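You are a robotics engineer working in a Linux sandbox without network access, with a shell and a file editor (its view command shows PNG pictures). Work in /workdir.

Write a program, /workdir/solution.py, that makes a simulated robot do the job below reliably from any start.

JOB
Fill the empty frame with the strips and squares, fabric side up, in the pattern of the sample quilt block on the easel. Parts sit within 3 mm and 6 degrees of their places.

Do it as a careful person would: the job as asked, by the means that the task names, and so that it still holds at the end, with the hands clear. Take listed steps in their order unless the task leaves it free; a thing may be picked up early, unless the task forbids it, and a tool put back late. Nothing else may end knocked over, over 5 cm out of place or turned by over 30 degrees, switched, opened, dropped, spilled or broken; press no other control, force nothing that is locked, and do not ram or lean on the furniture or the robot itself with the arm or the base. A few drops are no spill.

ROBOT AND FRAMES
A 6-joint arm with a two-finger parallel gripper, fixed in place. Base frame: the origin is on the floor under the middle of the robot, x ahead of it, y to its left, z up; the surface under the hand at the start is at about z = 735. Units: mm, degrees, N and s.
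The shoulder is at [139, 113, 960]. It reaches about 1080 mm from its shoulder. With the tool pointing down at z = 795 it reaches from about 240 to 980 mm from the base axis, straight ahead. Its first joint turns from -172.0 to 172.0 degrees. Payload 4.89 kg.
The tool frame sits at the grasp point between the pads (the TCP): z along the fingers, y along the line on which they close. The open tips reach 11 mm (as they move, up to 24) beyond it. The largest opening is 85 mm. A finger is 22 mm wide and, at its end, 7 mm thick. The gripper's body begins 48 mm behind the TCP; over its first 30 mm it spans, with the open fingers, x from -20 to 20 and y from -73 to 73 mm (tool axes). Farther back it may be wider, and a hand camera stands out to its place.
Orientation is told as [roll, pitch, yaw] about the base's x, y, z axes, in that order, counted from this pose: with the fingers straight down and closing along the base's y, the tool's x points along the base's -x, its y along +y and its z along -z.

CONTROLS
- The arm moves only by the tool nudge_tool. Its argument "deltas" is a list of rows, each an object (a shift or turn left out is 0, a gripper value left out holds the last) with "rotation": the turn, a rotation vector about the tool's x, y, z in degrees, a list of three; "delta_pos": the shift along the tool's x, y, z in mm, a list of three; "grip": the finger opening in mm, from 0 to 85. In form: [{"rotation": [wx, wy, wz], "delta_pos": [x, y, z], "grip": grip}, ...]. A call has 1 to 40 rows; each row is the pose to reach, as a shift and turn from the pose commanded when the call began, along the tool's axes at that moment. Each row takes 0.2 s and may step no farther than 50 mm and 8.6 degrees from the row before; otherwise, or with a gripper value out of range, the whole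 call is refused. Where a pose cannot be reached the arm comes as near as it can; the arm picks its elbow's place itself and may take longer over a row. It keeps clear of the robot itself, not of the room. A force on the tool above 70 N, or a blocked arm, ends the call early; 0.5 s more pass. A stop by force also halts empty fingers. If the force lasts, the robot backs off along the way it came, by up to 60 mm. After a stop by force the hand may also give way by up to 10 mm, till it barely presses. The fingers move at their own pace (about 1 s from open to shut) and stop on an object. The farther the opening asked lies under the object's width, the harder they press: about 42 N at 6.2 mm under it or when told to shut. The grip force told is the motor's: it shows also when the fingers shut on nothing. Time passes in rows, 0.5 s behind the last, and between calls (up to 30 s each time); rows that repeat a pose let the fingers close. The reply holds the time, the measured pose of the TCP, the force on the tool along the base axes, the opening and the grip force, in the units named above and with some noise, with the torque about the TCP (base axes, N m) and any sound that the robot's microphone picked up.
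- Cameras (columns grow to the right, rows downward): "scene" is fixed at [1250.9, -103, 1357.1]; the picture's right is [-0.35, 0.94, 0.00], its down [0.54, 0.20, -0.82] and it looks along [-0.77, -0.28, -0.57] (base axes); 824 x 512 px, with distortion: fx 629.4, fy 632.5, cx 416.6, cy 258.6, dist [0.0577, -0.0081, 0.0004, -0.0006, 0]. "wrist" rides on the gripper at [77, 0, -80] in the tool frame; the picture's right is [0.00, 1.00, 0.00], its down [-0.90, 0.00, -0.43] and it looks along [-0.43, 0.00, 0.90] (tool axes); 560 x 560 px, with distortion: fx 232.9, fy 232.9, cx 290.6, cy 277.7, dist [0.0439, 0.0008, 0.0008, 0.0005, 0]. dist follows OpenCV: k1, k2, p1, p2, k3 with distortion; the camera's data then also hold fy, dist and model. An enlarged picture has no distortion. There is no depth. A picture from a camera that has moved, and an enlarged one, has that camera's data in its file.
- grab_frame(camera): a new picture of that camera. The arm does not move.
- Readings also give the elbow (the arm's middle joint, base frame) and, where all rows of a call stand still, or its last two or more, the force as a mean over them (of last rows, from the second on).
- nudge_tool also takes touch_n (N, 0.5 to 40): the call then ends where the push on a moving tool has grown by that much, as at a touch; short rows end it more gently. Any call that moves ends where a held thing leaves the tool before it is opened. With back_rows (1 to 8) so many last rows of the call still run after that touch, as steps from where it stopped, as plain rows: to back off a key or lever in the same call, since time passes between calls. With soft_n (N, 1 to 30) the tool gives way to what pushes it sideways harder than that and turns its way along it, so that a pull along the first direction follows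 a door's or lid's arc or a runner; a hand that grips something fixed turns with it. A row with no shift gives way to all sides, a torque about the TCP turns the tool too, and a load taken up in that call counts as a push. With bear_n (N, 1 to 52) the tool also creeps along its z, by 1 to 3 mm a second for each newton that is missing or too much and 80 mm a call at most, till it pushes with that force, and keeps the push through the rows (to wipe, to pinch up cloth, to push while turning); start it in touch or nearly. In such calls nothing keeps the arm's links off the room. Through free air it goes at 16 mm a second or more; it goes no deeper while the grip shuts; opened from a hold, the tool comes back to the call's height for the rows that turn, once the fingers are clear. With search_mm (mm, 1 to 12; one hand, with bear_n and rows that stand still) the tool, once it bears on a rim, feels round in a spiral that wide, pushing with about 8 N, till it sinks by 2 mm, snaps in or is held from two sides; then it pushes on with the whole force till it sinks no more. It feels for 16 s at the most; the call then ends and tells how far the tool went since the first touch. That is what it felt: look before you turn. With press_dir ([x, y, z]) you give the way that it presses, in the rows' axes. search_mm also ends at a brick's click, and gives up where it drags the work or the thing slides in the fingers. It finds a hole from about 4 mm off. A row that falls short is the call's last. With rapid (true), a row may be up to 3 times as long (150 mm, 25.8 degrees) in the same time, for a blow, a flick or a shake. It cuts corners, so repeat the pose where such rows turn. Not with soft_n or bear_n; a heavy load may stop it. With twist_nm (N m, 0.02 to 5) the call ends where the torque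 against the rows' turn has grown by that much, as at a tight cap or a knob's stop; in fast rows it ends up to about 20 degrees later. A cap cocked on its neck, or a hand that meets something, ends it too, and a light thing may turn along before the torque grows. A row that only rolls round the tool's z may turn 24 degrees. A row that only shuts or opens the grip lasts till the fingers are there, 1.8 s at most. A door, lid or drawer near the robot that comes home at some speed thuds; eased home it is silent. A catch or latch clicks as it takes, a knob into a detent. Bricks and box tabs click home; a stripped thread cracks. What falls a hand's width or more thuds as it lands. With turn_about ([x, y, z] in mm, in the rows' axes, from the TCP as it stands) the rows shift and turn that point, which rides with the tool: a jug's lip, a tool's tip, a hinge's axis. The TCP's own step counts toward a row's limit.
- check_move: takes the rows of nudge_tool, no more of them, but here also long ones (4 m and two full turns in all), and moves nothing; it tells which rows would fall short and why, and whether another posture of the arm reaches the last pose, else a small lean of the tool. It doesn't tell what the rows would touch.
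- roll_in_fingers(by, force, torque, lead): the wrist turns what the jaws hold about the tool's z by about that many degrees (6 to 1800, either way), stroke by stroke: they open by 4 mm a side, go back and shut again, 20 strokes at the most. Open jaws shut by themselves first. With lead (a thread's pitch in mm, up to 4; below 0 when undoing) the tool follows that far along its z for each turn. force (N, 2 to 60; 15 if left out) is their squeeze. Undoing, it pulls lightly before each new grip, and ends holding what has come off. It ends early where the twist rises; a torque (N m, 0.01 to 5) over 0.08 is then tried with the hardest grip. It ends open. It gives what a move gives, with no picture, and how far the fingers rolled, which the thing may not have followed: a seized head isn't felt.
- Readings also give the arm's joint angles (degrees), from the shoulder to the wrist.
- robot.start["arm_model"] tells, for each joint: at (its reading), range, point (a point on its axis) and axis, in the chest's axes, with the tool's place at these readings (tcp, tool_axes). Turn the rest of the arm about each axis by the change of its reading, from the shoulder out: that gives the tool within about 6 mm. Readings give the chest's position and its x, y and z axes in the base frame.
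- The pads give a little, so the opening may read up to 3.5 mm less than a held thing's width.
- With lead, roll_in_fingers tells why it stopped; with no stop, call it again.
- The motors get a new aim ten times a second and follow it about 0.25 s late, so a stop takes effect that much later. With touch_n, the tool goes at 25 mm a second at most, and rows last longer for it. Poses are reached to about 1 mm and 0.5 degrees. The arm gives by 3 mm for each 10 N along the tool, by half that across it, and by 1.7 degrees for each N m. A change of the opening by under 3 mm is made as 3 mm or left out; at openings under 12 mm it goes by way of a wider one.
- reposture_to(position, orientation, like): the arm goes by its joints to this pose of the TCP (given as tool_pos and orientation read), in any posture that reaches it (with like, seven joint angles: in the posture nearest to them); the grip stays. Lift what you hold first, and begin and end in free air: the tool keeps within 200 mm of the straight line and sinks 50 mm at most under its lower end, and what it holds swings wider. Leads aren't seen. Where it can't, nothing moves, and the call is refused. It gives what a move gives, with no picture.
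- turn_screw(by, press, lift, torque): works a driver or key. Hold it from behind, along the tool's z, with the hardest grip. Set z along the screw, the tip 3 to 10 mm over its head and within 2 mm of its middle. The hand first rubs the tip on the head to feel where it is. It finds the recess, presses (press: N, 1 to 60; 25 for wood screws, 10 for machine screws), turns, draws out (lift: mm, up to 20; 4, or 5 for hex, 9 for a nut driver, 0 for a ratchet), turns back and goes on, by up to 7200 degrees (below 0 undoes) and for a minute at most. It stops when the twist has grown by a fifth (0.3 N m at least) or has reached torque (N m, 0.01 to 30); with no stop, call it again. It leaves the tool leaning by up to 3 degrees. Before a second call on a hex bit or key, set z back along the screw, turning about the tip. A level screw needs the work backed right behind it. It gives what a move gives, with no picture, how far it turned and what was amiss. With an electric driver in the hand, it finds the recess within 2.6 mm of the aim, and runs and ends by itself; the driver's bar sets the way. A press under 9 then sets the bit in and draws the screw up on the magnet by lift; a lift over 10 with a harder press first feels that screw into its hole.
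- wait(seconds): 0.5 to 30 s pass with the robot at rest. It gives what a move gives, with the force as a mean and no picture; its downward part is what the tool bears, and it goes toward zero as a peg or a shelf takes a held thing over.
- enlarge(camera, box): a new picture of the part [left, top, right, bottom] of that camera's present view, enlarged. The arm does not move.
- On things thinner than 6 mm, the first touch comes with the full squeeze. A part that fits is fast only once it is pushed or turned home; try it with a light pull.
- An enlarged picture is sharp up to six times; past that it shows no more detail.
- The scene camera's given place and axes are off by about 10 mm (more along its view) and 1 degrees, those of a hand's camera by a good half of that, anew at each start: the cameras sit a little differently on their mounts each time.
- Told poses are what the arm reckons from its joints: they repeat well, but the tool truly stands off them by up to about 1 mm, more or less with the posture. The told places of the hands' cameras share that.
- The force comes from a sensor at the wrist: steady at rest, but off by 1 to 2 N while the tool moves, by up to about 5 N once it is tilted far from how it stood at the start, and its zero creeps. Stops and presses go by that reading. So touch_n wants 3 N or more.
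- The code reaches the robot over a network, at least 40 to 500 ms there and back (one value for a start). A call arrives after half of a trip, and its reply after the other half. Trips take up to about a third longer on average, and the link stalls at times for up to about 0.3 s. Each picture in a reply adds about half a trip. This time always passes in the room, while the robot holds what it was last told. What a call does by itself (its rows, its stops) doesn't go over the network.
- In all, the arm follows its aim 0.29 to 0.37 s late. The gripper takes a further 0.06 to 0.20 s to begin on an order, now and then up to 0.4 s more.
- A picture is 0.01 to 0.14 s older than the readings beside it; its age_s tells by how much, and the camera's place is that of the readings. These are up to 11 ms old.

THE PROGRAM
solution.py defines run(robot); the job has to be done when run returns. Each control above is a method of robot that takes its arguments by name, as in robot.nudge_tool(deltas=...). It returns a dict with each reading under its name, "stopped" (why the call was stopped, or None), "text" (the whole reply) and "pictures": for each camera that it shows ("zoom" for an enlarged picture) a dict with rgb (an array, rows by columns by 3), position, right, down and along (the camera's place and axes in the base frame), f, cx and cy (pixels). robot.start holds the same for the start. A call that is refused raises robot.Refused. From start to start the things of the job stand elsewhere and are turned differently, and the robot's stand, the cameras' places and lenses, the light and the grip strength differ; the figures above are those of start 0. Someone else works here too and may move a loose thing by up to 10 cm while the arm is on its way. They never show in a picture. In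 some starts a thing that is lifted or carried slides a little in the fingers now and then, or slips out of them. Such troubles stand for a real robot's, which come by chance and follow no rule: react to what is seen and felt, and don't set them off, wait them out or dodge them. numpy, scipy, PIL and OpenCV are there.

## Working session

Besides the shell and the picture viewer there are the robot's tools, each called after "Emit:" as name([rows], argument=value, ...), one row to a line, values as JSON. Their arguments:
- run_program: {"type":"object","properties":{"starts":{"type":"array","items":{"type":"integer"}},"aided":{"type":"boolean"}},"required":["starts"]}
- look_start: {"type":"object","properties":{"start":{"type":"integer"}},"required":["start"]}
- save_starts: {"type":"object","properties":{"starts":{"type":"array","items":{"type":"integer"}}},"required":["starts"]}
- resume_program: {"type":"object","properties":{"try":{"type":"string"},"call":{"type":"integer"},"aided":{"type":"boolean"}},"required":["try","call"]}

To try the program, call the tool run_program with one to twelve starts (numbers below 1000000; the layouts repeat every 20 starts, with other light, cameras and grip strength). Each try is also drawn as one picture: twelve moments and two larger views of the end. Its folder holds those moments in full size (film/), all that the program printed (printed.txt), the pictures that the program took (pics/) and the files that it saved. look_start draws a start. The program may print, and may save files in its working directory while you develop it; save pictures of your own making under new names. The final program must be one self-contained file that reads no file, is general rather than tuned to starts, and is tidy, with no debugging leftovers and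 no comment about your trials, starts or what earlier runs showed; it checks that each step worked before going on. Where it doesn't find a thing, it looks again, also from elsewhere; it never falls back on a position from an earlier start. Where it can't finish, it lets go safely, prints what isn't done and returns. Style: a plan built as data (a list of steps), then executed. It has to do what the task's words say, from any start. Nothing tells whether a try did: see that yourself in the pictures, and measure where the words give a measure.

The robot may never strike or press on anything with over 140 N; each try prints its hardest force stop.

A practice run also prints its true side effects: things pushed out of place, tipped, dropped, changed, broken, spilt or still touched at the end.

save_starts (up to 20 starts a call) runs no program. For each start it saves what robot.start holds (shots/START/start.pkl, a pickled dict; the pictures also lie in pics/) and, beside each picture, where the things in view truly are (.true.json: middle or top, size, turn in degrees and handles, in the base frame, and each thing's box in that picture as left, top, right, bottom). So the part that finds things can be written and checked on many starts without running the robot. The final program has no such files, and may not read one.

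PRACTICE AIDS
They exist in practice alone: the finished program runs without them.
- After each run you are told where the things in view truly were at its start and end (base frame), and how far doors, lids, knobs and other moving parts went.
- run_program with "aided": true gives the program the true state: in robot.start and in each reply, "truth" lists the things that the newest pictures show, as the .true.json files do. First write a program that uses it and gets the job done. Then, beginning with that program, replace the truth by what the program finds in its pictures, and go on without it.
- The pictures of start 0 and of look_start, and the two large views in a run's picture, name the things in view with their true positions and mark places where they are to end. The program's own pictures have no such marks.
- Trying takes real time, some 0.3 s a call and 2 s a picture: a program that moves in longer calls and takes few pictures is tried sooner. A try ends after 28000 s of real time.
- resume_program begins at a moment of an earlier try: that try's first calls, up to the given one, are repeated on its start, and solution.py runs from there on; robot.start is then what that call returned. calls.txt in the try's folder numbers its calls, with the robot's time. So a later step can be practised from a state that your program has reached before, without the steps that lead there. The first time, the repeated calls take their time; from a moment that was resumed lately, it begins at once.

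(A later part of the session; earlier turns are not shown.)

```bash
cd /workdir; cat > dev/lib0.py <<'E'
import numpy as np, pickle
from scipy.spatial.transform import Rotation as Rot
R0=np.diag([-1.,1,-1])
def rot(yaw,pitch=0,roll=0): return Rot.from_euler('xyz',[roll,pitch,yaw],degrees=True).as_matrix()@R0
def wrap(a,p=360): return (a+p/2)%p-p/2
class Arm:
    def __init__(s,robot):
        s.r=robot; s.last=robot.start
        s.p=np.array(robot.start['tool_pos'],float); s.yaw=robot.start['orientation'][2]; s.pitch=0
    def go(s,p,yaw=None,pitch=0,grip=None,step=40,hold=0,tag='',**kw):
        p=np.array(p,float); yaw=s.yaw if yaw is None else yaw
        R=rot(s.yaw,s.pitch)
        n=int(max(1,np.ceil(np.linalg.norm(p-s.p)/step),np.ceil((abs(yaw-s.yaw)+abs(pitch-s.pitch))/8)))
        rows=[]
        for k in list(range(1,n+1))+[n]*hold:
            t=k/n
            rows.append(dict(delta_pos=(R.T@(p-s.p)*t).tolist(),rotation=Rot.from_matrix(R.T@rot(s.yaw+(yaw-s.yaw)*t,s.pitch+(pitch-s.pitch)*t)).as_rotvec(degrees=True).tolist()))
        if grip is not None:
            for r in rows: r['grip']=grip
        r=s.last=s.r.nudge_tool(deltas=rows,**kw)
        m=np.array(r['tool_pos'])
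        print('GO',tag,r['time'],np.round(p,2),round(yaw,2),'err',np.round(m-p,1),r['orientation'],'F',r.get('mean force',r['ft_force']),r['moment'],'op',r['opening'],r['finger_force'],r['stopped'] or '', r.get('heard',''))
        if r['stopped']: s.p=m
        else: s.p=p
        s.yaw=yaw; s.pitch=pitch
        assert np.linalg.norm(m-s.p)<8 and abs(wrap(r['orientation'][2]-yaw))<3
        return r
E
cat dev/lib0.py > solution.py; cat >> solution.py <<'E'
def run(robot):
    a=Arm(robot)
    T={t['name']:t for t in robot.start['truth']}
    f=np.array(T['empty frame']['centre']); fy=-45
    a.go([f[0],f[1],850],fy,grip=24)
    p=a.p.copy()
    for k in range(3): a.go(p,tag='same')
    for k in range(4): a.go(p+[0.3*k,0,0],tag='0.3x')
    for k in range(4): a.go(p+[0,0.3*k,0],tag='0.3y')
    for k in range(4): a.go(p,fy+0.2*k,tag='0.2yaw')
    for k in range(6): a.go(p+[0,0,-3*k],fy,tag='3z')
    for k in range(4): a.go(p+[0,0,-20*k],fy,tag='20z')
    for k in range(4): a.go(p+[0,0,-20*k],fy,tag='20z slow',step=2)
    print(robot.wait(seconds=2)['tool_pos'])
    g=T['green strip']; 
    a.go([f[0],f[1],830])
    c=np.array(g['centre']); y=g['yaw']+180
    a.go(np.r_[c[:2],830],y,grip=45)
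    a.go(np.r_[c[:2],800],hold=2)
    robot.grab_frame(camera='wrist')
    robot.enlarge(camera='wrist',box=[140,130,440,430])
    a.go(np.r_[c[:2],771],hold=1)
    robot.grab_frame(camera='wrist')
    a.go(np.r_[c[:2],771],grip=17)
    a.go(np.r_[c[:2],771],hold=2)
    robot.grab_frame(camera='wrist')
    a.go(np.r_[c[:2],800],hold=2)
    robot.grab_frame(camera='wrist')
    robot.enlarge(camera='wrist',box=[140,130,440,430])
    robot.enlarge(camera='wrist',box=[230,170,350,290])
    robot.enlarge(camera='wrist',box=[230,290,350,410])
    a.go(np.r_[c[:2],775])
    a.go(np.r_[c[:2],765],step=0.5,touch_n=3)
    a.go(a.p,grip=28)
    robot.enlarge(camera='wrist',box=[230,290,350,410])
    a.go(np.r_[c[:2],830])
    # side views of the piece
    for dy in (90,0):
        R=rot(y-dy)
        a.go(np.r_[c[:2],830],y-dy,grip=85)
        a.go(np.r_[c[:2],800]+R[:,0]*(40 if dy==90 else 80),hold=2)
        robot.enlarge(camera='wrist',box=[230,290,350,410])
        robot.enlarge(camera='wrist',box=[170,250,410,490])
        a.go(np.r_[c[:2],830])
    # push the frame from inside
    a.go([f[0],f[1],830],fy,grip=0)
    v=-rot(fy)[:,0]
    a.go(np.r_[f[:2],773]+v*50)
    for k in range(1,18): a.go(np.r_[f[:2],773]+v*(59+k*0.5),hold=2,tag='push')
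    a.go(np.r_[f[:2],773]+v*50)
    a.go([f[0],f[1],830])
    robot.grab_frame(camera='scene')
E
```

```text
(no output)
```

Emit:
run_program(starts=[14], aided=true)

```text
start 14: the program ran to its end; ended at 105 s after 83 calls; force stops 0; side effects: none; picture: runs/006_start14/film.png
truly, at the start (base frame, mm): empty frame middle [612.0, 4.0, 744.0], turned -135.0 degrees; red square middle [555.0, -221.0, 744.0], turned -176.0 degrees; white square middle [863.0, -15.0, 744.0], turned 39.0 degrees; yellow short strip middle [763.0, -49.0, 744.0], turned -172.0 degrees; teal short strip middle [589.0, 228.0, 744.0], turned -5.0 degrees; blue short strip middle [761.0, 42.0, 744.0], turned 129.0 degrees; pink short strip middle [817.0, 100.0, 744.0], turned 96.0 degrees; orange strip middle [665.0, 218.0, 744.0], turned -130.0 degrees; green strip middle [679.0, -128.0, 744.0], turned -167.0 degrees; purple long strip middle [487.0, 86.0, 744.0], turned -169.0 degrees; yellow long strip middle [412.0, -33.0, 744.0], turned -146.0 degrees; pink long strip middle [726.0, 208.0, 744.0], turned -132.0 degrees
truly, at the end (base frame, mm): empty frame middle [615.0, 0.0, 744.0], turned -135.0 degrees; red square middle [555.0, -221.0, 744.0], turned -176.0 degrees; white square middle [863.0, -15.0, 744.0], turned 39.0 degrees; yellow short strip middle [763.0, -49.0, 744.0], turned -172.0 degrees; teal short strip middle [589.0, 228.0, 744.0], turned -5.0 degrees; blue short strip middle [761.0, 42.0, 744.0], turned 129.0 degrees; pink short strip middle [817.0, 100.0, 744.0], turned 96.0 degrees; orange strip middle [665.0, 218.0, 744.0], turned -130.0 degrees; green strip middle [680.0, -128.0, 744.0], turned -167.0 degrees;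 purple long strip middle [487.0, 86.0, 744.0], turned -169.0 degrees; yellow long strip middle [412.0, -33.0, 744.0], turned -146.0 degrees; pink long strip middle [726.0, 208.0, 744.0], turned -132.0 degrees; quilt block sample middle [831.0, -210.0, 830.0], turned -165.0 degrees; lantern roof middle [958.0, 159.0, 761.0], turned -131.0 degrees
-0.2] [0.0, 0.0, -44.9] F [-0.45, 0.2, 0.12] [-0.08, -0.07, 0.01] op 0.0 25.3  
GO push 82.2 [654.43 -38.43 773.  ] -45 err [-0.6  0.3 -0.2] [0.0, -0.1, -44.9] F [-0.58, 0.35, 0.08] [-0.04, -0.05, 0.0] op 0.0 24.4  
GO push 83.5 [654.78 -38.78 773.  ] -45 err [-0.5 -0.1 -0.4] [0.0, 0.0, -44.9] F [-0.48, 0.39, 0.24] [-0.07, -0.06, 0.01] op 0.0 25.1  
GO push 84.9 [655.13 -39.13 773.  ] -45 err [-0.7  0.2 -0.4] [0.0, -0.1, -44.9] F [-0.47, 0.39, 0.24] [-0.01, -0.05, 0.01] op 0.0 25.2  
GO push 86.2 [655.49 -39.49 773.  ] -45 err [-0.9 -0.2 -0.4] [0.0, -0.1, -44.9] F [-1.07, 0.36, -0.23] [-0.05, -0.15, -0.01] op 0.0 25.3  
GO push 87.6 [655.84 -39.84 773.  ] -45 err [-1.2  0.1 -0.4] [0.0, -0.1, -44.9] F [-1.1, 0.37, -0.26] [-0.07, -0.14, 0.01] op 0.0 24.9  
GO push 88.9 [656.19 -40.19 773.  ] -45 err [-0.2  0.3 -0.2] [0.0, 0.0, -44.9] F [-1.97, 0.79, -0.43] [0.0, -0.05, 0.0] op 0.0 21.4  
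GO push 90.3 [656.55 -40.55 773.  ] -45 err [-0.5  0.6 -0.2] [0.0, 0.0, -44.9] F [-2.22, 1.05, -0.58] [0.0, -0.07, 0.0] op 0.0 20.8  
GO push 91.7 [656.9 -40.9 773. ] -45 err [-0.5  0.7  0.1] [0.0, 0.0, -44.9] F [-1.38, 1.52, -0.62] [0.02, -0.09, 0.0] op 0.0 20.6  
GO push 93.0 [657.25 -41.25 773.  ] -45 err [-0.4  0.3  0.3] [0.0, 0.0, -44.9] F [-1.72, 1.4, -0.34] [-0.01, -0.09, -0.01] op 0.0 21.2  
GO push 94.4 [657.61 -41.61 773.  ] -45 err [-0.7  0.6  0.3] [0.0, 0.0, -44.9] F [-1.62, 1.14, -0.3] [-0.03, -0.09, 0.0] op 0.0 20.5  
GO push 95.7 [657.96 -41.96 773.  ] -45 err [-0.6  0.5  0.6] [0.0, 0.0, -44.9] F [-1.33, 1.66, 0.12] [-0.08, -0.08, -0.01] op 0.0 21.0  
GO push 97.0 [658.32 -42.32 773.  ] -45 err [-0.4  0.   0.8] [0.0, 0.0, -44.9] F [-1.5, 1.98, 0.24] [-0.07, -0.03, 0.0] op 0.0 21.4  
GO push 98.4 [658.67 -42.67 773.  ] -45 err [-0.8  0.4  0.8] [0.0, 0.0, -44.9] F [-1.47, 2.13, 0.29] [-0.07, -0.05, 0.0] op 0.0 21.3  
GO push 99.8 [659.02 -43.02 773.  ] -45 err [-0.9  0.1 -0.2] [0.0, 0.0, -44.9] F [-1.22, 1.61, 1.05] [-0.03, 0.02, -0.01] op 0.0 24.5  
GO push 101.1 [659.38 -43.38 773.  ] -45 err [-0.8 -0.   0. ] [0.0, 0.0, -44.9] F [-1.14, 1.61, 0.92] [-0.02, 0.01, -0.01] op 0.0 20.8  
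GO push 102.5 [659.73 -43.73 773.  ] -45 err [-1.1  0.3  0. ] [0.0, 0.0, -44.9] F [-1.0, 1.58, 0.93] [0.0, -0.04, 0.0] op 0.0 20.7  
GO  103.4 [647.36 -31.36 773.  ] -45 err [-0.7 -0.2 -0.2] [0.0, -0.1, -44.9] F [0.7, 0.4, 0.4] [-0.05, 0.1, -0.01] op 0.0 25.1  
GO  104.6 [612.   4. 830.] -45 err [-0.8 -0.3  0.1] [0.1, -0.2, -44.9] F [0.3, 0.7, -0.1] [-0.1, 0.05, 0.0] op 0.0 24.9
```

```bash
cd /workdir; head -70 runs/006_start14/printed.txt | cut -c1-220; ls runs/006_start14/pics/*.png
```

```text
GO  2.3 [612.   4. 850.] -45 err [ 0.1 -0.3 -0.1] [-0.1, 0.2, -45.0] F [-0.1, 0.5, 0.4] [-0.09, -0.02, 0.0] op 23.7 0.1  
GO same 3.3 [612.   4. 850.] -45 err [-0.3  0.2 -0.2] [-0.1, 0.0, -44.9] F [-0.14, 0.77, 0.41] [-0.09, -0.01, -0.02] op 23.7 0.1  
GO same 4.2 [612.   4. 850.] -45 err [-0.2  0.2 -0.2] [-0.1, 0.0, -44.9] F [-0.16, 0.76, 0.42] [-0.12, -0.04, -0.01] op 23.7 0.1  
GO same 5.2 [612.   4. 850.] -45 err [-0.3  0.2 -0.2] [-0.1, 0.0, -44.9] F [-0.12, 0.74, 0.42] [-0.13, -0.01, -0.01] op 23.7 0.0  
GO 0.3x 6.1 [612.   4. 850.] -45 err [-0.2  0.2 -0.2] [-0.1, 0.0, -44.9] F [-0.12, 0.75, 0.42] [-0.1, 0.0, -0.01] op 23.7 0.0  
GO 0.3x 7.1 [612.3   4.  850. ] -45 err [-0.5  0.2 -0.2] [-0.1, 0.0, -44.9] F [0.0, 0.8, 0.3] [-0.12, 0.0, 0.0] op 23.7 0.0  
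GO 0.3x 8.0 [612.6   4.  850. ] -45 err [-0.9  0.2 -0.2] [-0.1, 0.0, -44.9] F [-0.1, 0.8, 0.5] [-0.12, -0.02, -0.01] op 23.7 0.1  
GO 0.3x 9.0 [612.9   4.  850. ] -45 err [0.4 0.2 0. ] [-0.1, 0.0, -44.8] F [-0.5, 0.1, -0.5] [-0.02, -0.06, -0.01] op 23.7 0.1  
GO 0.3y 9.9 [612.   4. 850.] -45 err [-0.3  0.2  0. ] [-0.1, 0.0, -44.8] F [0.3, 0.6, 0.6] [-0.08, 0.05, -0.01] op 23.7 0.1  
GO 0.3y 10.9 [612.    4.3 850. ] -45 err [-0.2 -0.1  0. ] [-0.1, 0.0, -44.8] F [0.2, 0.4, 0.3] [-0.07, 0.02, -0.01] op 23.7 0.1  
GO 0.3y 11.8 [612.    4.6 850. ] -45 err [-0.2 -0.4  0. ] [-0.1, 0.0, -44.8] F [0.1, 0.6, 0.5] [-0.08, 0.02, -0.01] op 23.7 0.0  
GO 0.3y 12.8 [612.    4.9 850. ] -45 err [-0.2 -0.7  0. ] [-0.1, 0.0, -44.8] F [0.1, 0.6, 0.6] [-0.09, 0.02, -0.01] op 23.7 0.1  
GO 0.2yaw 13.8 [612.   4. 850.] -45.0 err [-0.2  0.2  0. ] [-0.1, 0.0, -44.8] F [0.2, 0.7, 0.6] [-0.1, 0.03, -0.01] op 23.7 0.0  
GO 0.2yaw 14.7 [612.   4. 850.] -44.8 err [-0.2  0.2  0. ] [-0.1, 0.0, -44.8] F [0.1, 0.7, 0.6] [-0.09, 0.01, -0.01] op 23.7 0.1  
GO 0.2yaw 15.7 [612.   4. 850.] -44.6 err [-0.2  0.2  0. ] [-0.1, 0.0, -44.8] F [0.2, 0.6, 0.4] [-0.09, 0.02, -0.01] op 23.7 0.1  
GO 0.2yaw 16.6 [612.   4. 850.] -44.4 err [-0.2  0.2  0. ] [-0.1, 0.0, -44.3] F [0.1, 0.7, 0.2] [-0.1, 0.01, 0.0] op 23.7 0.1  
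GO 3z 17.6 [612.   4. 850.] -45 err [-0.2  0.2  0. ] [-0.1, 0.0, -44.9] F [-0.1, 0.2, -0.4] [-0.03, -0.03, 0.0] op 23.7 0.2  
GO 3z 18.5 [612.   4. 847.] -45 err [-0.1  0.   0.1] [-0.1, 0.0, -44.9] F [-0.2, 0.5, -0.7] [-0.07, -0.02, 0.0] op 23.7 0.0  
GO 3z 19.5 [612.   4. 844.] -45 err [-0.2  0.2 -0.1] [-0.1, 0.0, -44.9] F [-0.4, 0.1, -0.5] [-0.02, -0.05, 0.01] op 23.7 0.1  
GO 3z 20.4 [612.   4. 841.] -45 err [-0.2  0.3 -0.2] [-0.1, 0.0, -44.8] F [-0.2, 0.4, 0.2] [-0.06, -0.05, 0.01] op 23.7 0.0  
GO 3z 21.4 [612.   4. 838.] -45 err [-0.2  0.  -0.3] [-0.1, 0.0, -44.9] F [-0.5, 0.1, -0.1] [-0.01, -0.07, 0.0] op 23.7 0.1  
GO 3z 22.3 [612.   4. 835.] -45 err [ 0.1  0.2 -0.2] [-0.1, 0.0, -44.9] F [-0.3, -0.3, 0.0] [0.05, -0.04, 0.0] op 23.7 0.0  
GO 20z 23.3 [612.   4. 850.] -45 err [0.  0.4 0.3] [-0.1, 0.0, -44.9] F [0.2, 0.0, -0.3] [0.01, 0.02, -0.01] op 23.7 0.1  
GO 20z 24.2 [612.   4. 830.] -45 err [0.2 0.1 0.4] [-0.1, 0.0, -44.9] F [-0.1, 0.1, 0.4] [-0.03, -0.03, 0.01] op 23.7 0.1  
GO 20z 25.2 [612.   4. 810.] -45 err [ 0.1  0.2 -0.1] [-0.1, 0.1, -44.8] F [-0.2, 0.8, 0.2] [-0.11, -0.03, -0.01] op 23.7 0.1  
GO 20z 26.1 [612.   4. 790.] -45 err [ 0.6  0.2 -0.4] [-0.1, 0.0, -44.8] F [-0.3, 0.8, -0.3] [-0.11, -0.04, 0.01] op 23.7 0.0  
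GO 20z slow 32.9 [612.   4. 850.] -45 err [-0.1  0.1  0.4] [-0.1, 0.0, -44.9] F [-0.7, 0.6, 0.5] [-0.08, -0.1, -0.01] op 23.7 0.1  
GO 20z slow 35.6 [612.   4. 830.] -45 err [-0.2  0.2  0. ] [-0.1, 0.0, -44.9] F [0.1, -0.1, -0.2] [0.01, 0.02, 0.02] op 23.7 0.0  
GO 20z slow 38.3 [612.   4. 810.] -45 err [-0.1  0.2 -0.1] [-0.1, 0.1, -44.9] F [0.0, 0.5, 0.3] [-0.08, -0.02, 0.01] op 23.7 0.0  
GO 20z slow 41.1 [612.   4. 790.] -45 err [-0.1  0.1 -0.3] [-0.1, 0.0, -44.9] F [-0.7, 1.0, -0.2] [-0.13, -0.1, 0.0] op 23.7 0.3  
[611.9, 4.1, 789.8]
GO  44.7 [612.   4. 830.] -45 err [-0.3  0.1  0.2] [-0.1, 0.0, -44.9] F [-0.4, 0.1, 0.0] [-0.02, -0.05, 0.0] op 23.7 0.1  
GO  47.1 [ 679. -128.  830.] 13.0 err [-0.1 -0.7  0.4] [0.2, 0.3, 12.8] F [0.0, 0.1, 0.3] [-0.03, 0.0, 0.0] op 44.9 0.0  
GO  48.4 [ 679. -128.  800.] 13.0 err [-0.3 -0.2  0. ] [0.0, -0.1, 13.1] F [0.16, 0.64, -0.3] [-0.17, 0.02, 0.0] op 44.9 0.0  
GO  50.0 [ 679. -128.  771.] 13.0 err [-0.3 -0.2  0.1] [0.0, -0.1, 13.1] F [0.5, 0.1, 0.5] [-0.03, 0.07, 0.0] op 44.9 0.1  
GO  52.3 [ 679. -128.  771.] 13.0 err [-0.3 -0.2  0.3] [0.0, -0.1, 13.1] F [0.26, -0.05, 0.71] [-0.01, 0.0, -0.01] op 23.9 18.8  
GO  53.7 [ 679. -128.  771.] 13.0 err [-0.3 -0.2  0.3] [0.0, -0.1, 13.1] F [0.31, -0.06, 0.71] [-0.01, 0.05, 0.01] op 23.9 18.4  
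GO  55.2 [ 679. -128.  800.] 13.0 err [-0.4 -0.1  0. ] [0.0, -0.1, 13.1] F [-0.72, 0.74, -0.15] [-0.11, -0.09, -0.01] op 23.9 18.6  
GO  56.9 [ 679. -128.  775.] 13.0 err [0.1 0.2 0.1] [0.0, -0.1, 13.1] F [0.2, -0.3, -0.2] [0.05, 0.03, 0.0] op 23.9 18.7  
GO  59.8 [ 679. -128.  765.] 13.0 err [0.3 0.1 6.1] [0.0, -0.1, 13.1] F [-0.5, 0.5, 0.3] [-0.06, -0.06, 0.01] op 23.9 18.1 stopped in row 11: the force on the tool changed by as much as was asked; the commanded pose now 
GO  61.6 [ 679.3 -127.9  771.1] 13.0 err [0.  0.  0.1] [0.0, -0.1, 13.1] F [-0.47, 0.5, 0.09] [-0.09, -0.06, 0.01] op 28.1 0.0  
GO  62.9 [ 679. -128.  830.] 13.0 err [-0.9 -0.1  0.4] [0.0, -0.2, 13.1] F [-0.5, 0.7, -1.2] [-0.1, -0.06, -0.01] op 28.1 0.1  
GO  66.1 [ 679. -128.  830.] -77.0 err [-0.1  0.1  0.5] [0.0, -0.1, -77.2] F [-0.8, 0.9, -0.2] [-0.12, -0.12, -0.01] op 85.1 0.1  
GO  67.7 [670.   -89.03 800.  ] -77.0 err [-0.2  0.   0.3] [0.0, -0.1, -77.1] F [-0.13, 0.21, -0.06] [0.02, -0.04, 0.01] op 85.1 0.1  
GO  69.2 [ 679. -128.  830.] -77.0 err [-0.3 -0.3 -0.2] [0.0, -0.1, -77.1] F [-0.9, 0.4, 0.0] [-0.06, -0.12, 0.01] op 85.1 0.1  
GO  72.3 [ 679. -128.  830.] 13.0 err [-0.2 -0.1  0.3] [0.0, -0.2, 13.0] F [-0.2, 0.3, -0.1] [-0.05, -0.03, 0.0] op 85.1 0.2  
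GO  74.1 [ 601.05 -146.    800.  ] 13.0 err [ 0.  -0.1  0. ] [0.0, -0.2, 12.8] F [-0.44, 0.15, 0.2] [-0.06, 0.0, 0.0] op 85.1 0.1  
GO  75.8 [ 679. -128.  830.] 13.0 err [0.1 0.4 0.3] [0.0, 0.0, 12.8] F [0.5, 0.5, -0.7] [-0.07, 0.08, 0.0] op 85.1 0.1  
GO  78.3 [612.   4. 830.] -45 err [-0.4  0.  -0.2] [0.0, 0.0, -45.0] F [-0.2, 0.0, -0.7] [-0.01, -0.04, 0.0] op 0.0 25.4  
GO  79.4 [647.36 -31.36 773.  ] -45 err [-0.3 -0.  -0.4] [0.0, 0.1, -44.9] F [-1.3, 0.0, 0.5] [-0.01, -0.19, 0.01] op 0.0 25.1  
GO push 80.8 [654.07 -38.07 773.  ] -45 err [-0.3 -0.1 -0.2] [0.0, 0.0, -44.9] F [-0.45, 0.2, 0.12] [-0.08, -0.07, 0.01] op 0.0 25.3  
GO push 82.2 [654.43 -38.43 773.  ] -45 err [-0.6  0.3 -0.2] [0.0, -0.1, -44.9] F [-0.58, 0.35, 0.08] [-0.04, -0.05, 0.0] op 0.0 24.4  
GO push 83.5 [654.78 -38.78 773.  ] -45 err [-0.5 -0.1 -0.4] [0.0, 0.0, -44.9] F [-0.48, 0.39, 0.24] [-0.07, -0.06, 0.01] op 0.0 25.1  
GO push 84.9 [655.13 -39.13 773.  ] -45 err [-0.7  0.2 -0.4] [0.0, -0.1, -44.9] F [-0.47, 0.39, 0.24] [-0.01, -0.05, 0.01] op 0.0 25.2  
GO push 86.2 [655.49 -39.49 773.  ] -45 err [-0.9 -0.2 -0.4] [0.0, -0.1, -44.9] F [-1.07, 0.36, -0.23] [-0.05, -0.15, -0.01] op 0.0 25.3  
GO push 87.6 [655.84 -39.84 773.  ] -45 err [-1.2  0.1 -0.4] [0.0, -0.1, -44.9] F [-1.1, 0.37, -0.26] [-0.07, -0.14, 0.01] op 0.0 24.9  
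GO push 88.9 [656.19 -40.19 773.  ] -45 err [-0.2  0.3 -0.2] [0.0, 0.0, -44.9] F [-1.97, 0.79, -0.43] [0.0, -0.05, 0.0] op 0.0 21.4  
GO push 90.3 [656.55 -40.55 773.  ] -45 err [-0.5  0.6 -0.2] [0.0, 0.0, -44.9] F [-2.22, 1.05, -0.58] [0.0, -0.07, 0.0] op 0.0 20.8  
GO push 91.7 [656.9 -40.9 773. ] -45 err [-0.5  0.7  0.1] [0.0, 0.0, -44.9] F [-1.38, 1.52, -0.62] [0.02, -0.09, 0.0] op 0.0 20.6  
GO push 93.0 [657.25 -41.25 773.  ] -45 err [-0.4  0.3  0.3] [0.0, 0.0, -44.9] F [-1.72, 1.4, -0.34] [-0.01, -0.09, -0.01] op 0.0 21.2  
GO push 94.4 [657.61 -41.61 773.  ] -45 err [-0.7  0.6  0.3] [0.0, 0.0, -44.9] F [-1.62, 1.14, -0.3] [-0.03, -0.09, 0.0] op 0.0 20.5  
GO push 95.7 [657.96 -41.96 773.  ] -45 err [-0.6  0.5  0.6] [0.0, 0.0, -44.9] F [-1.33, 1.66, 0.12] [-0.08, -0.08, -0.01] op 0.0 21.0  
GO push 97.0 [658.32 -42.32 773.  ] -45 err [-0.4  0.   0.8] [0.0, 0.0, -44.9] F [-1.5, 1.98, 0.24] [-0.07, -0.03, 0.0] op 0.0 21.4  
GO push 98.4 [658.67 -42.67 773.  ] -45 err [-0.8  0.4  0.8] [0.0, 0.0, -44.9] F [-1.47, 2.13, 0.29] [-0.07, -0.05, 0.0] op 0.0 21.3  
GO push 99.8 [659.02 -43.02 773.  ] -45 err [-0.9  0.1 -0.2] [0.0, 0.0, -44.9] F [-1.22, 1.61, 1.05] [-0.03, 0.02, -0.01] op 0.0 24.5  
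GO push 101.1 [659.38 -43.38 773.  ] -45 err [-0.8 -0.   0. ] [0.0, 0.0, -44.9] F [-1.14, 1.61, 0.92] [-0.02, 0.01, -0.01] op 0.0 20.8  
GO push 102.5 [659.73 -43.73 773.  ] -45 err [-1.1  0.3  0. ] [0.0, 0.0, -44.9] F [-1.0, 1.58, 0.93] [0.0, -0.04, 0.0] op 0.0 20.7  
GO  103.4 [647.36 -31.36 773.  ] -45 err [-0.7 -0.2 -0.2] [0.0, -0.1, -44.9] F [0.7, 0.4, 0.4] [-0.05, 0.1, -0.01] op 0.0 25.1  
GO  104.6 [612.   4. 830.] -45 err [-0.8 -0.3  0.1] [0.1, -0.2, -44.9] F [0.3, 0.7, -0.1] [-0.1, 0.05, 0.0] op 0.0 24.9  
runs/006_start14/pics/000_scene.png
runs/006_start14/pics/000_wrist.png
runs/006_start14/pics/042_wrist.png
runs/006_start14/pics/043_zoom.png
runs/006_start14/pics/046_wrist.png
runs/006_start14/pics/049_wrist.png
runs/006_start14/pics/052_wrist.png
runs/006_start14/pics/053_zoom.png
runs/006_start14/pics/054_zoom.png
runs/006_start14/pics/055_zoom.png
runs/006_start14/pics/060_zoom.png
runs/006_start14/pics/065_zoom.png
runs/006_start14/pics/066_zoom.png
runs/006_start14/pics/071_zoom.png
runs/006_start14/pics/072_zoom.png
runs/006_start14/pics/100_scene.png
```

```bash
cd /workdir; cat > dev/tile.py <<'E'
import sys,numpy as np
from PIL import Image
out,n=sys.argv[1],int(sys.argv[2]); ims=[Image.open(f).convert('RGB') for f in sys.argv[3:]]
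w=max(i.width for i in ims);h=max(i.height for i in ims)
M=Image.new('RGB',(w*n,h*((len(ims)+n-1)//n)))
for k,i in enumerate(ims): M.paste(i,(k%n*w,k//n*h))
M.save(out)
E
cd runs/006_start14/pics; python3 ../../../dev/tile.py /workdir/dev/t.png 3 043_zoom.png 052_wrist.png 053_zoom.png 054_zoom.png 055_zoom.png 060_zoom.png 065_zoom.png 066_zoom.png 071_zoom.png
```

```text
(no output)
```

View /workdir/dev/t.png

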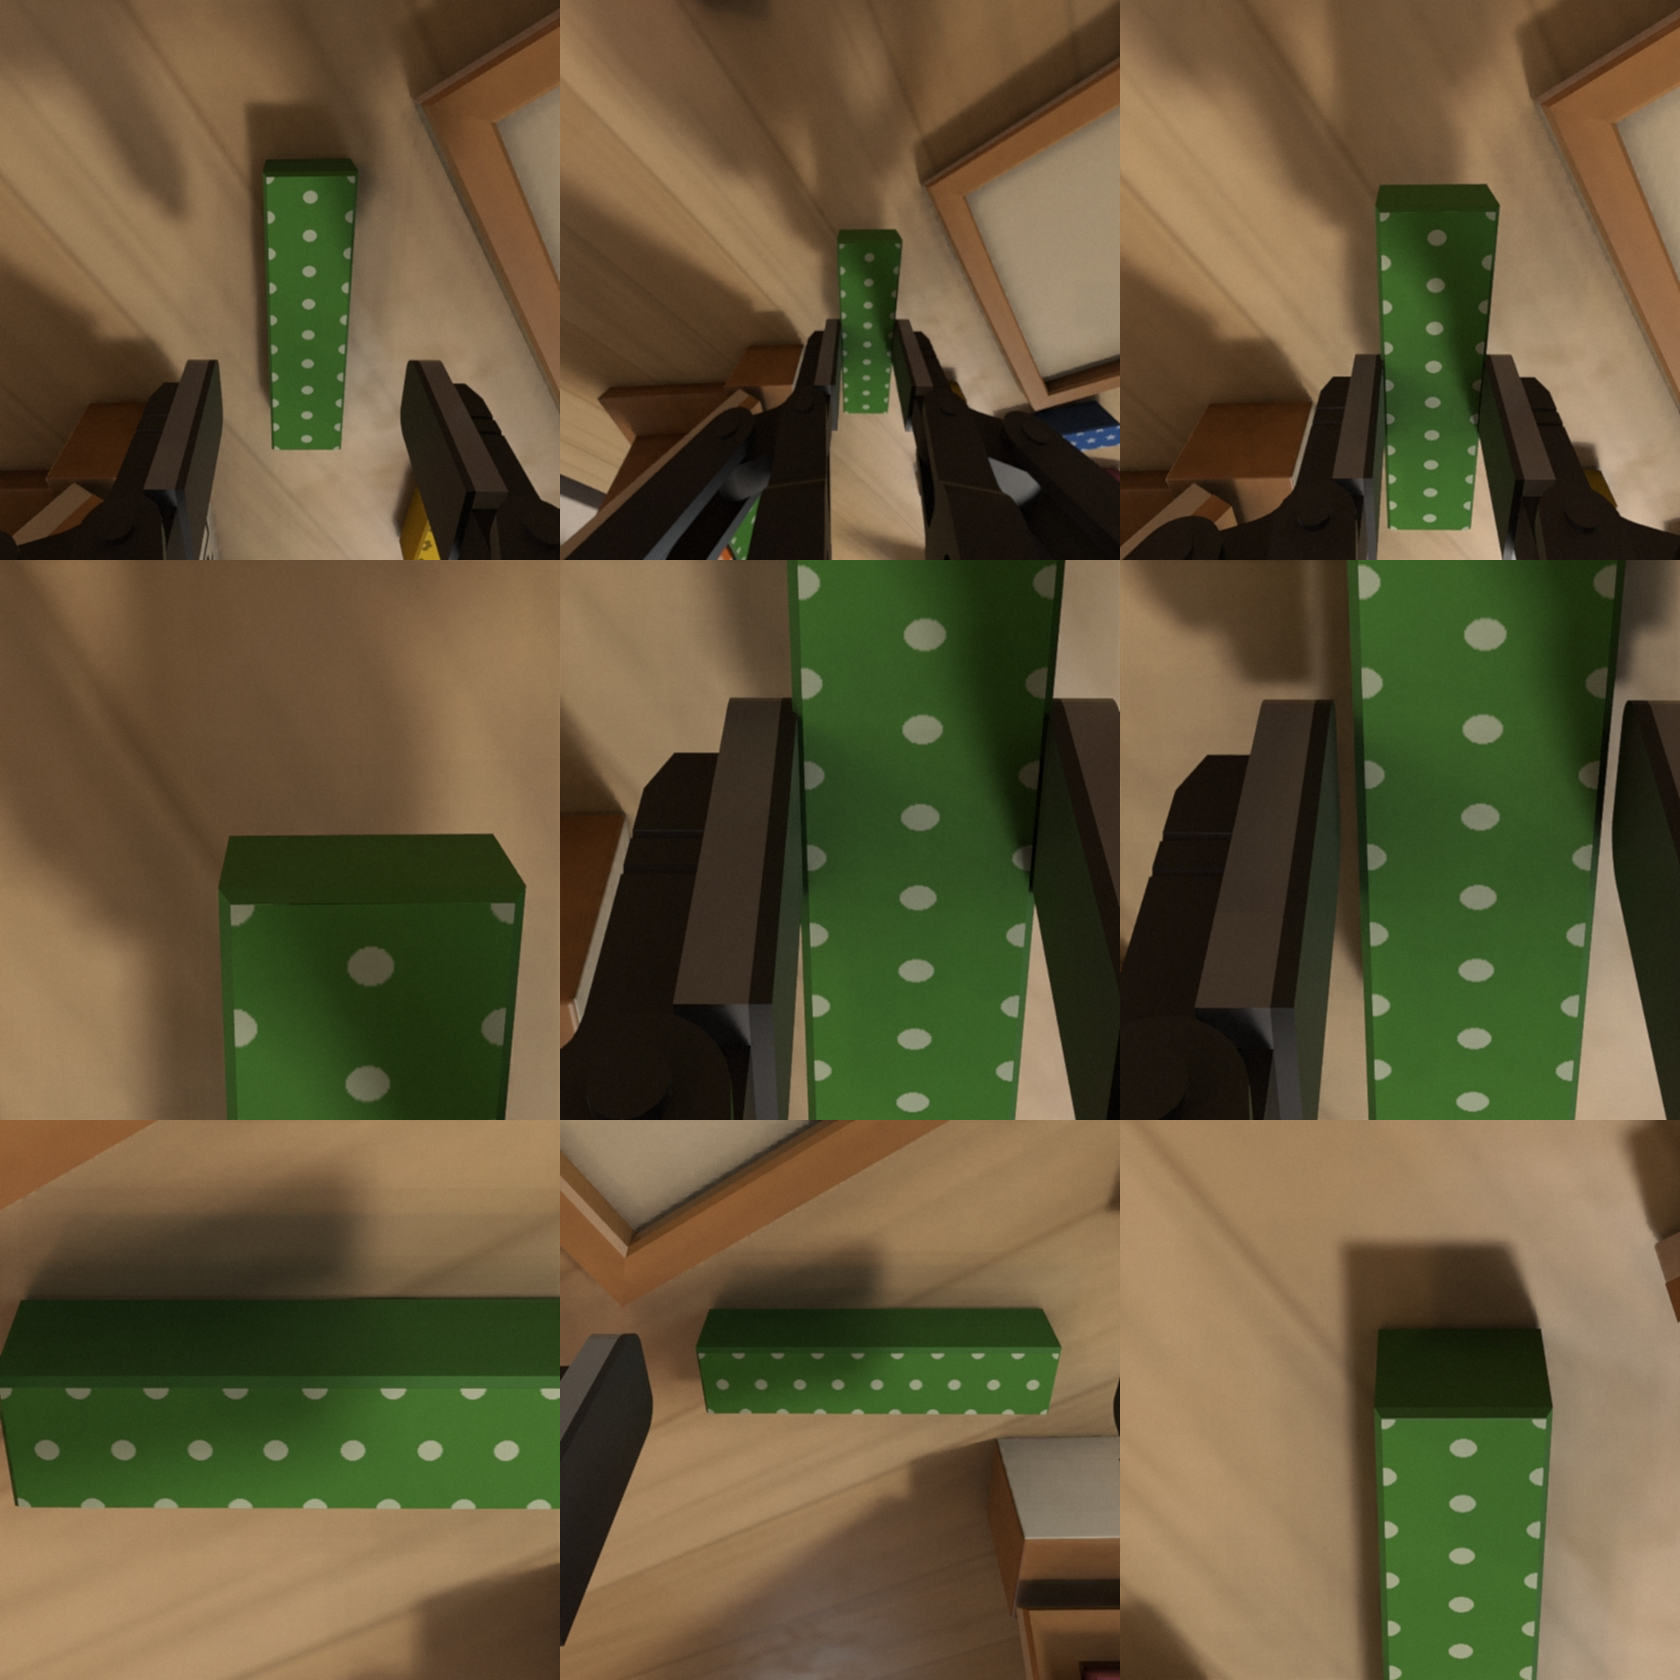

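```bash
cd /workdir; cat > dev/io_.py <<'E'
import json,numpy as np
from PIL import Image
def load(path):
    d=json.load(open(path[:-4]+'.json')); d['rgb']=np.asarray(Image.open(path).convert('RGB')); return d
E
cat > dev/meas.py <<'E'
import sys; sys.path.insert(0,'dev')
from io_ import load
import numpy as np, cv2
from scipy.spatial.transform import Rotation as Rot
from scipy.optimize import least_squares
from scipy.ndimage import map_coordinates, gaussian_filter1d
def cam(d,m):
    R=np.array([d['right'],d['down'],d['along']]).T; u,_,v=np.linalg.svd(R); R=u@v
    return np.array(d['position'])+R@m[:3], R@Rot.from_rotvec(m[3:],degrees=True).as_matrix()
def proj(d,m,P):
    C,R=cam(d,m); q=(P-C)@R; return q[...,:2]/q[...,2:]*d['f']+[d['cx'],d['cy']]
def sides(d,m,pose,hx,hy,prof,sign=1):
    C,_=cam(d,m); out=[]
    for k in range(4):
        a=np.radians(pose[2]+90*k); n=np.array([np.cos(a),np.sin(a),0]); t=np.array([-n[1],n[0],0])
        h,l=(hx,hy) if k%2==0 else (hy,hx)
        c=np.r_[pose[:2],0]; co=(C-c)@n
        o,z=max(prof,key=lambda p: sign*(h+p[0]-co)/(C[2]-p[1]))
        s=np.linspace(-l+3,l-3,int(l/1.5))
        out.append((c+n*(h+o)+[0,0,z]+s[:,None]*t,t,n*sign))
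    return out
def find(d,m,P,t,n,rng):
    im=d.setdefault('lin',(d['rgb']/255.)**2.2)
    p=proj(d,m,P); tt=proj(d,m,P+t)-p; tt/=np.linalg.norm(tt,axis=1)[:,None]
    nn=np.c_[tt[:,1],-tt[:,0]]; nn*=np.sign(np.sum(nn*(proj(d,m,P+n)-p),1))[:,None]
    s=np.arange(-rng,rng+.1,0.5)
    G=p[:,None,None]+s[None,:,None,None]*nn[:,None,None]+np.arange(-2,3)[None,None,:,None]*tt[:,None,None]
    V=np.stack([map_coordinates(d['rgb'][...,c].astype(float),[G[...,1],G[...,0]],order=1,cval=np.nan) for c in range(3)],-1).mean(2)
    L=np.log(V+5); L=L-0.75*L.mean(-1,keepdims=True)
    g=np.linalg.norm(gaussian_filter1d(L,1.5,axis=1,order=1),axis=-1)
    ok=np.isfinite(g).all(1); g=np.nan_to_num(g); i=np.clip(g.argmax(1),1,len(s)-2); r=np.arange(len(g))
    a,b,c=g[r,i-1],g[r,i],g[r,i+1]; off=s[i]+0.5*np.clip(0.5*(a-c)/(a-2*b+c-1e-9),-1,1)
    ok&=(b>0.008)&(V.mean(-1).min(1)>18)
    return p+off[:,None]*nn,nn,ok
F=[load(f'runs/005_start14/pics/{n:03d}_zoom.png') for n in (25,30,35,40)]+[load('runs/003_start14/pics/007_zoom.png')]
def model(x,d):
    m=x[:6]; return sides(d,m,x[6:9],x[9],x[9],[(0,754),(0,746)])+sides(d,m,x[6:9],x[10],x[10],[(0,746),(0,752.5)],-1)
x=np.r_[np.zeros(6),612,4,-135,84.5,72.5]
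for rng in (25,15,8,5,3,3):
    obs=[[find(d,x[:6],P,t,n,rng) for P,t,n in model(x,d)] for d in F]
    N=[[len(P) for P,t,n in model(x,d)] for d in F]
    def res(x):
        r=[]
        for d,o in zip(F,obs):
            for (P,t,n),(q,nn,ok) in zip(model(x,d),o):
                a=proj(d,x[:6],P[[0,-1]]); e=a[1]-a[0]; e/=np.linalg.norm(e)
                r.append(((q-a[0])@[e[1],-e[0]])[ok])
        return np.concatenate(r)
    s=least_squares(res,x,loss='cauchy',f_scale=rng/6); x=s.x
    print(rng,np.round(x,2),np.median(abs(s.fun)),len(s.fun))
for d,o in zip(F,obs):
    rr=[]
    for (P,t,n),(q,nn,ok) in zip(model(x,d),o):
        p=proj(d,x[:6],P); 
        if len(p)!=len(q): p=proj(d,x[:6],np.linspace(P[0],P[-1],len(q)))
        rr.append(np.median(np.sum((q-p)*nn,1)[ok]) if ok.any() else np.nan)
    print(np.round(rr,2))
m=x[:6]
Gs=[load(f'runs/006_start14/pics/{n:03d}_zoom.png') for n in (65,66,71,72)]
def model2(y,d): return sides(d,m,y[:3],y[3],y[4],[(0,735+y[5]),(0,752+y[5]),(-1,753+y[5])])
for G in (Gs,[load('runs/006_start14/pics/043_zoom.png')]):
  y=np.array([679.5,-128,13,48,12,0])
  for rng in (25,15,8,5,4,4):
    obs=[[find(d,m,P,t,n,rng) for P,t,n in model2(y,d)] for d in G]
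    def res(y):
        r=[[y[5]*(0.1 if len(G)>1 else 100)]]
        for d,o in zip(G,obs):
            for (P,t,n),(q,nn,ok) in zip(model2(y,d),o):
                a=proj(d,m,P[[0,-1]]); e=a[1]-a[0]; e/=np.linalg.norm(e)
                r.append(((q-a[0])@[e[1],-e[0]])[ok])
        return np.concatenate(r)
    s=least_squares(res,y,loss='cauchy',f_scale=rng/6); y=s.x
  print(rng,np.round(y,2),np.median(abs(s.fun)),len(s.fun))
E
python3 dev/meas.py
```

```text
25 [ -22.18   -5.18   15.29   -1.99    4.86    5.21  612.11    4.38 -137.64
   81.44   71.12] 4.478620798591567 1903
15 [ -16.65   -5.26   17.64   -2.18    3.33    8.01  612.1     4.06 -140.67
   80.63   69.34] 2.3424951867599813 1807
8 [ -14.2    -4.72   20.57   -2.39    2.83    7.4   612.12    4.   -140.45
   78.84   67.47] 1.4516389429497254 1577
5 [ -11.65   -4.15   21.04   -2.38    2.16    6.39  612.16    4.   -139.86
   78.43   67.08] 0.9960404140672214 1438
3 [ -10.81   -4.38   19.69   -2.44    1.9     5.7   612.      3.92 -139.44
   79.     67.49] 0.7198337816145164 1360
3 [ -10.95   -4.35   19.97   -2.43    1.94    5.59  611.98    3.9  -139.32
   78.89   67.41] 0.7374230569429712 1345
[ 0.62 -0.94  0.38  0.79 -0.22   nan   nan  0.15]
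[ 0.43  0.01 -0.32 -0.57  0.43  0.15   nan   nan]
[-0.32  0.38 -1.44 -0.     nan  0.15 -2.    0.02]
[-0.31  2.25 -1.52 -1.2    nan -1.48 -0.8   0.11]
[-0.03 -0.07 -0.27  1.17 -0.02 -1.1   1.82 -0.41]Traceback (most recent call last):
  File "/workdir/dev/meas.py", line 72, in <module>
    s=least_squares(res,y,loss='cauchy',f_scale=rng/6); y=s.x
    return func(*args, **kwargs)
    result = trf(vector_fun.fun, vector_fun.jac, x0, f0, J0, lb, ub, ftol, xtol,
                 gtol, max_nfev, x_scale, loss_function, tr_solver,
                 tr_options.copy(), verbose, callback=callback_wrapped)
    return trf_no_bounds(
        fun, jac, x0, f0, J0, ftol, xtol, gtol, max_nfev, x_scale,
        loss_function, tr_solver, tr_options, verbose, callback=callback)
    f_new = fun(x_new)
    self._update_fun()
    ~~~~~~~~~~~~~~~~^^
    self.f = self.fun_wrapped(xp_copy(self.x))
             ~~~~~~~~~~~~~~~~^^^^^^^^^^^^^^^^^
    return np.atleast_1d(self.fun(x))
                         ~~~~~~~~^^^
    return self.f(x, *self.args, **self.kwargs)
           ~~~~~~^^^^^^^^^^^^^^^^^^^^^^^^^^^^^^
  File "/workdir/dev/meas.py", line 68, in res
    for (P,t,n),(q,nn,ok) in zip(model2(y,d),o):
                                 ~~~~~~^^^^^
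  File "/workdir/dev/meas.py", line 60, in model2
    def model2(y,d): return sides(d,m,y[:3],y[3],y[4],[(0,735+y[5]),(0,752+y[5]),(-1,753+y[5])])
                            ~~~~~^^^^^^^^^^^^^^^^^^^^^^^^^^^^^^^^^^^^^^^^^^^^^^^^^^^^^^^^^^^^^^^
  File "/workdir/dev/meas.py", line 19, in sides
    s=np.linspace(-l+3,l-3,int(l/1.5))
    raise ValueError(
        f"Number of samples, {num}, must be non-negative."
    )
ValueError: Number of samples, -295, must be non-negative.
```

```bash
cd /workdir; cat dev/lib0.py > solution.py; cat >> solution.py <<'E'
def run(robot):
    import json
    a=Arm(robot); log=[]
    T={t['name']:t for t in robot.start['truth']}
    def snap(tag,box=None):
        r=robot.grab_frame(camera='wrist') if box is None else robot.enlarge(camera='wrist',box=box)
        for t in r['truth']: T[t['name']]=t
        log.append((tag,r['pictures']['wrist' if box is None else 'zoom'],a.last['tool_pos'],a.last['opening'],r['truth']))
    def j1(p): return np.degrees(np.arctan2(p[1],p[0]-60)-np.arcsin(134.3/np.hypot(p[0]-60,p[1])))
    f=np.array(T['empty frame']['centre'])
    a.go(np.r_[a.p[:2],1060],grip=85)
    j=j1(f)
    a.go(np.r_[f[:2],1050],j)
    for d in (-135,-45,45,135):
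        a.go(np.r_[f[:2],1050],j+d); snap('survey')
    a.go(np.r_[f[:2],850])
    for d in (135,45,-45,-135):
        a.go(np.r_[f[:2],850],j+d); snap('calib',[110,90,470,450])
    s=T.get('quilt block sample')
    if s:
        sc=np.array(s['centre']); n=f[:2]-sc[:2]; n/=np.linalg.norm(n)
        y=j+wrap(np.degrees(np.arctan2(-n[1],-n[0]))-j)
        y=np.clip(y,j-160,j+160)
        a.go(np.r_[f[:2],960])
        a.go(np.r_[sc[:2]+n*200,960],y)
        a.go(np.r_[sc[:2]+n*200,960],y,pitch=-30); snap('sample',[170,140,410,380])
        a.go(np.r_[sc[:2]+n*200,980],y)
    rng=np.random.default_rng(int(robot.start['pictures']['scene']['f']*10+f[0]))
    names=[n for n in T if 'strip' in n or 'square' in n]
    names=['white square']+[n for n in rng.permutation(names) if n!='white square'][:4]
    for n in names:
        if n not in T: continue
        c=np.array(T[n]['centre']); 
        if s and np.linalg.norm(c[:2]-sc[:2])<220: continue
        y=j1(c)+wrap(T[n]['yaw']-j1(c),180)
        a.go(np.r_[a.p[:2],980]); a.go(np.r_[c[:2],980],y,grip=45); a.go(np.r_[c[:2],815],y); snap('hover '+n,[130,110,450,430])
    pickle.dump((robot.start,T,log),open('data.pkl','wb'))
E
```

```text
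(no output)
```

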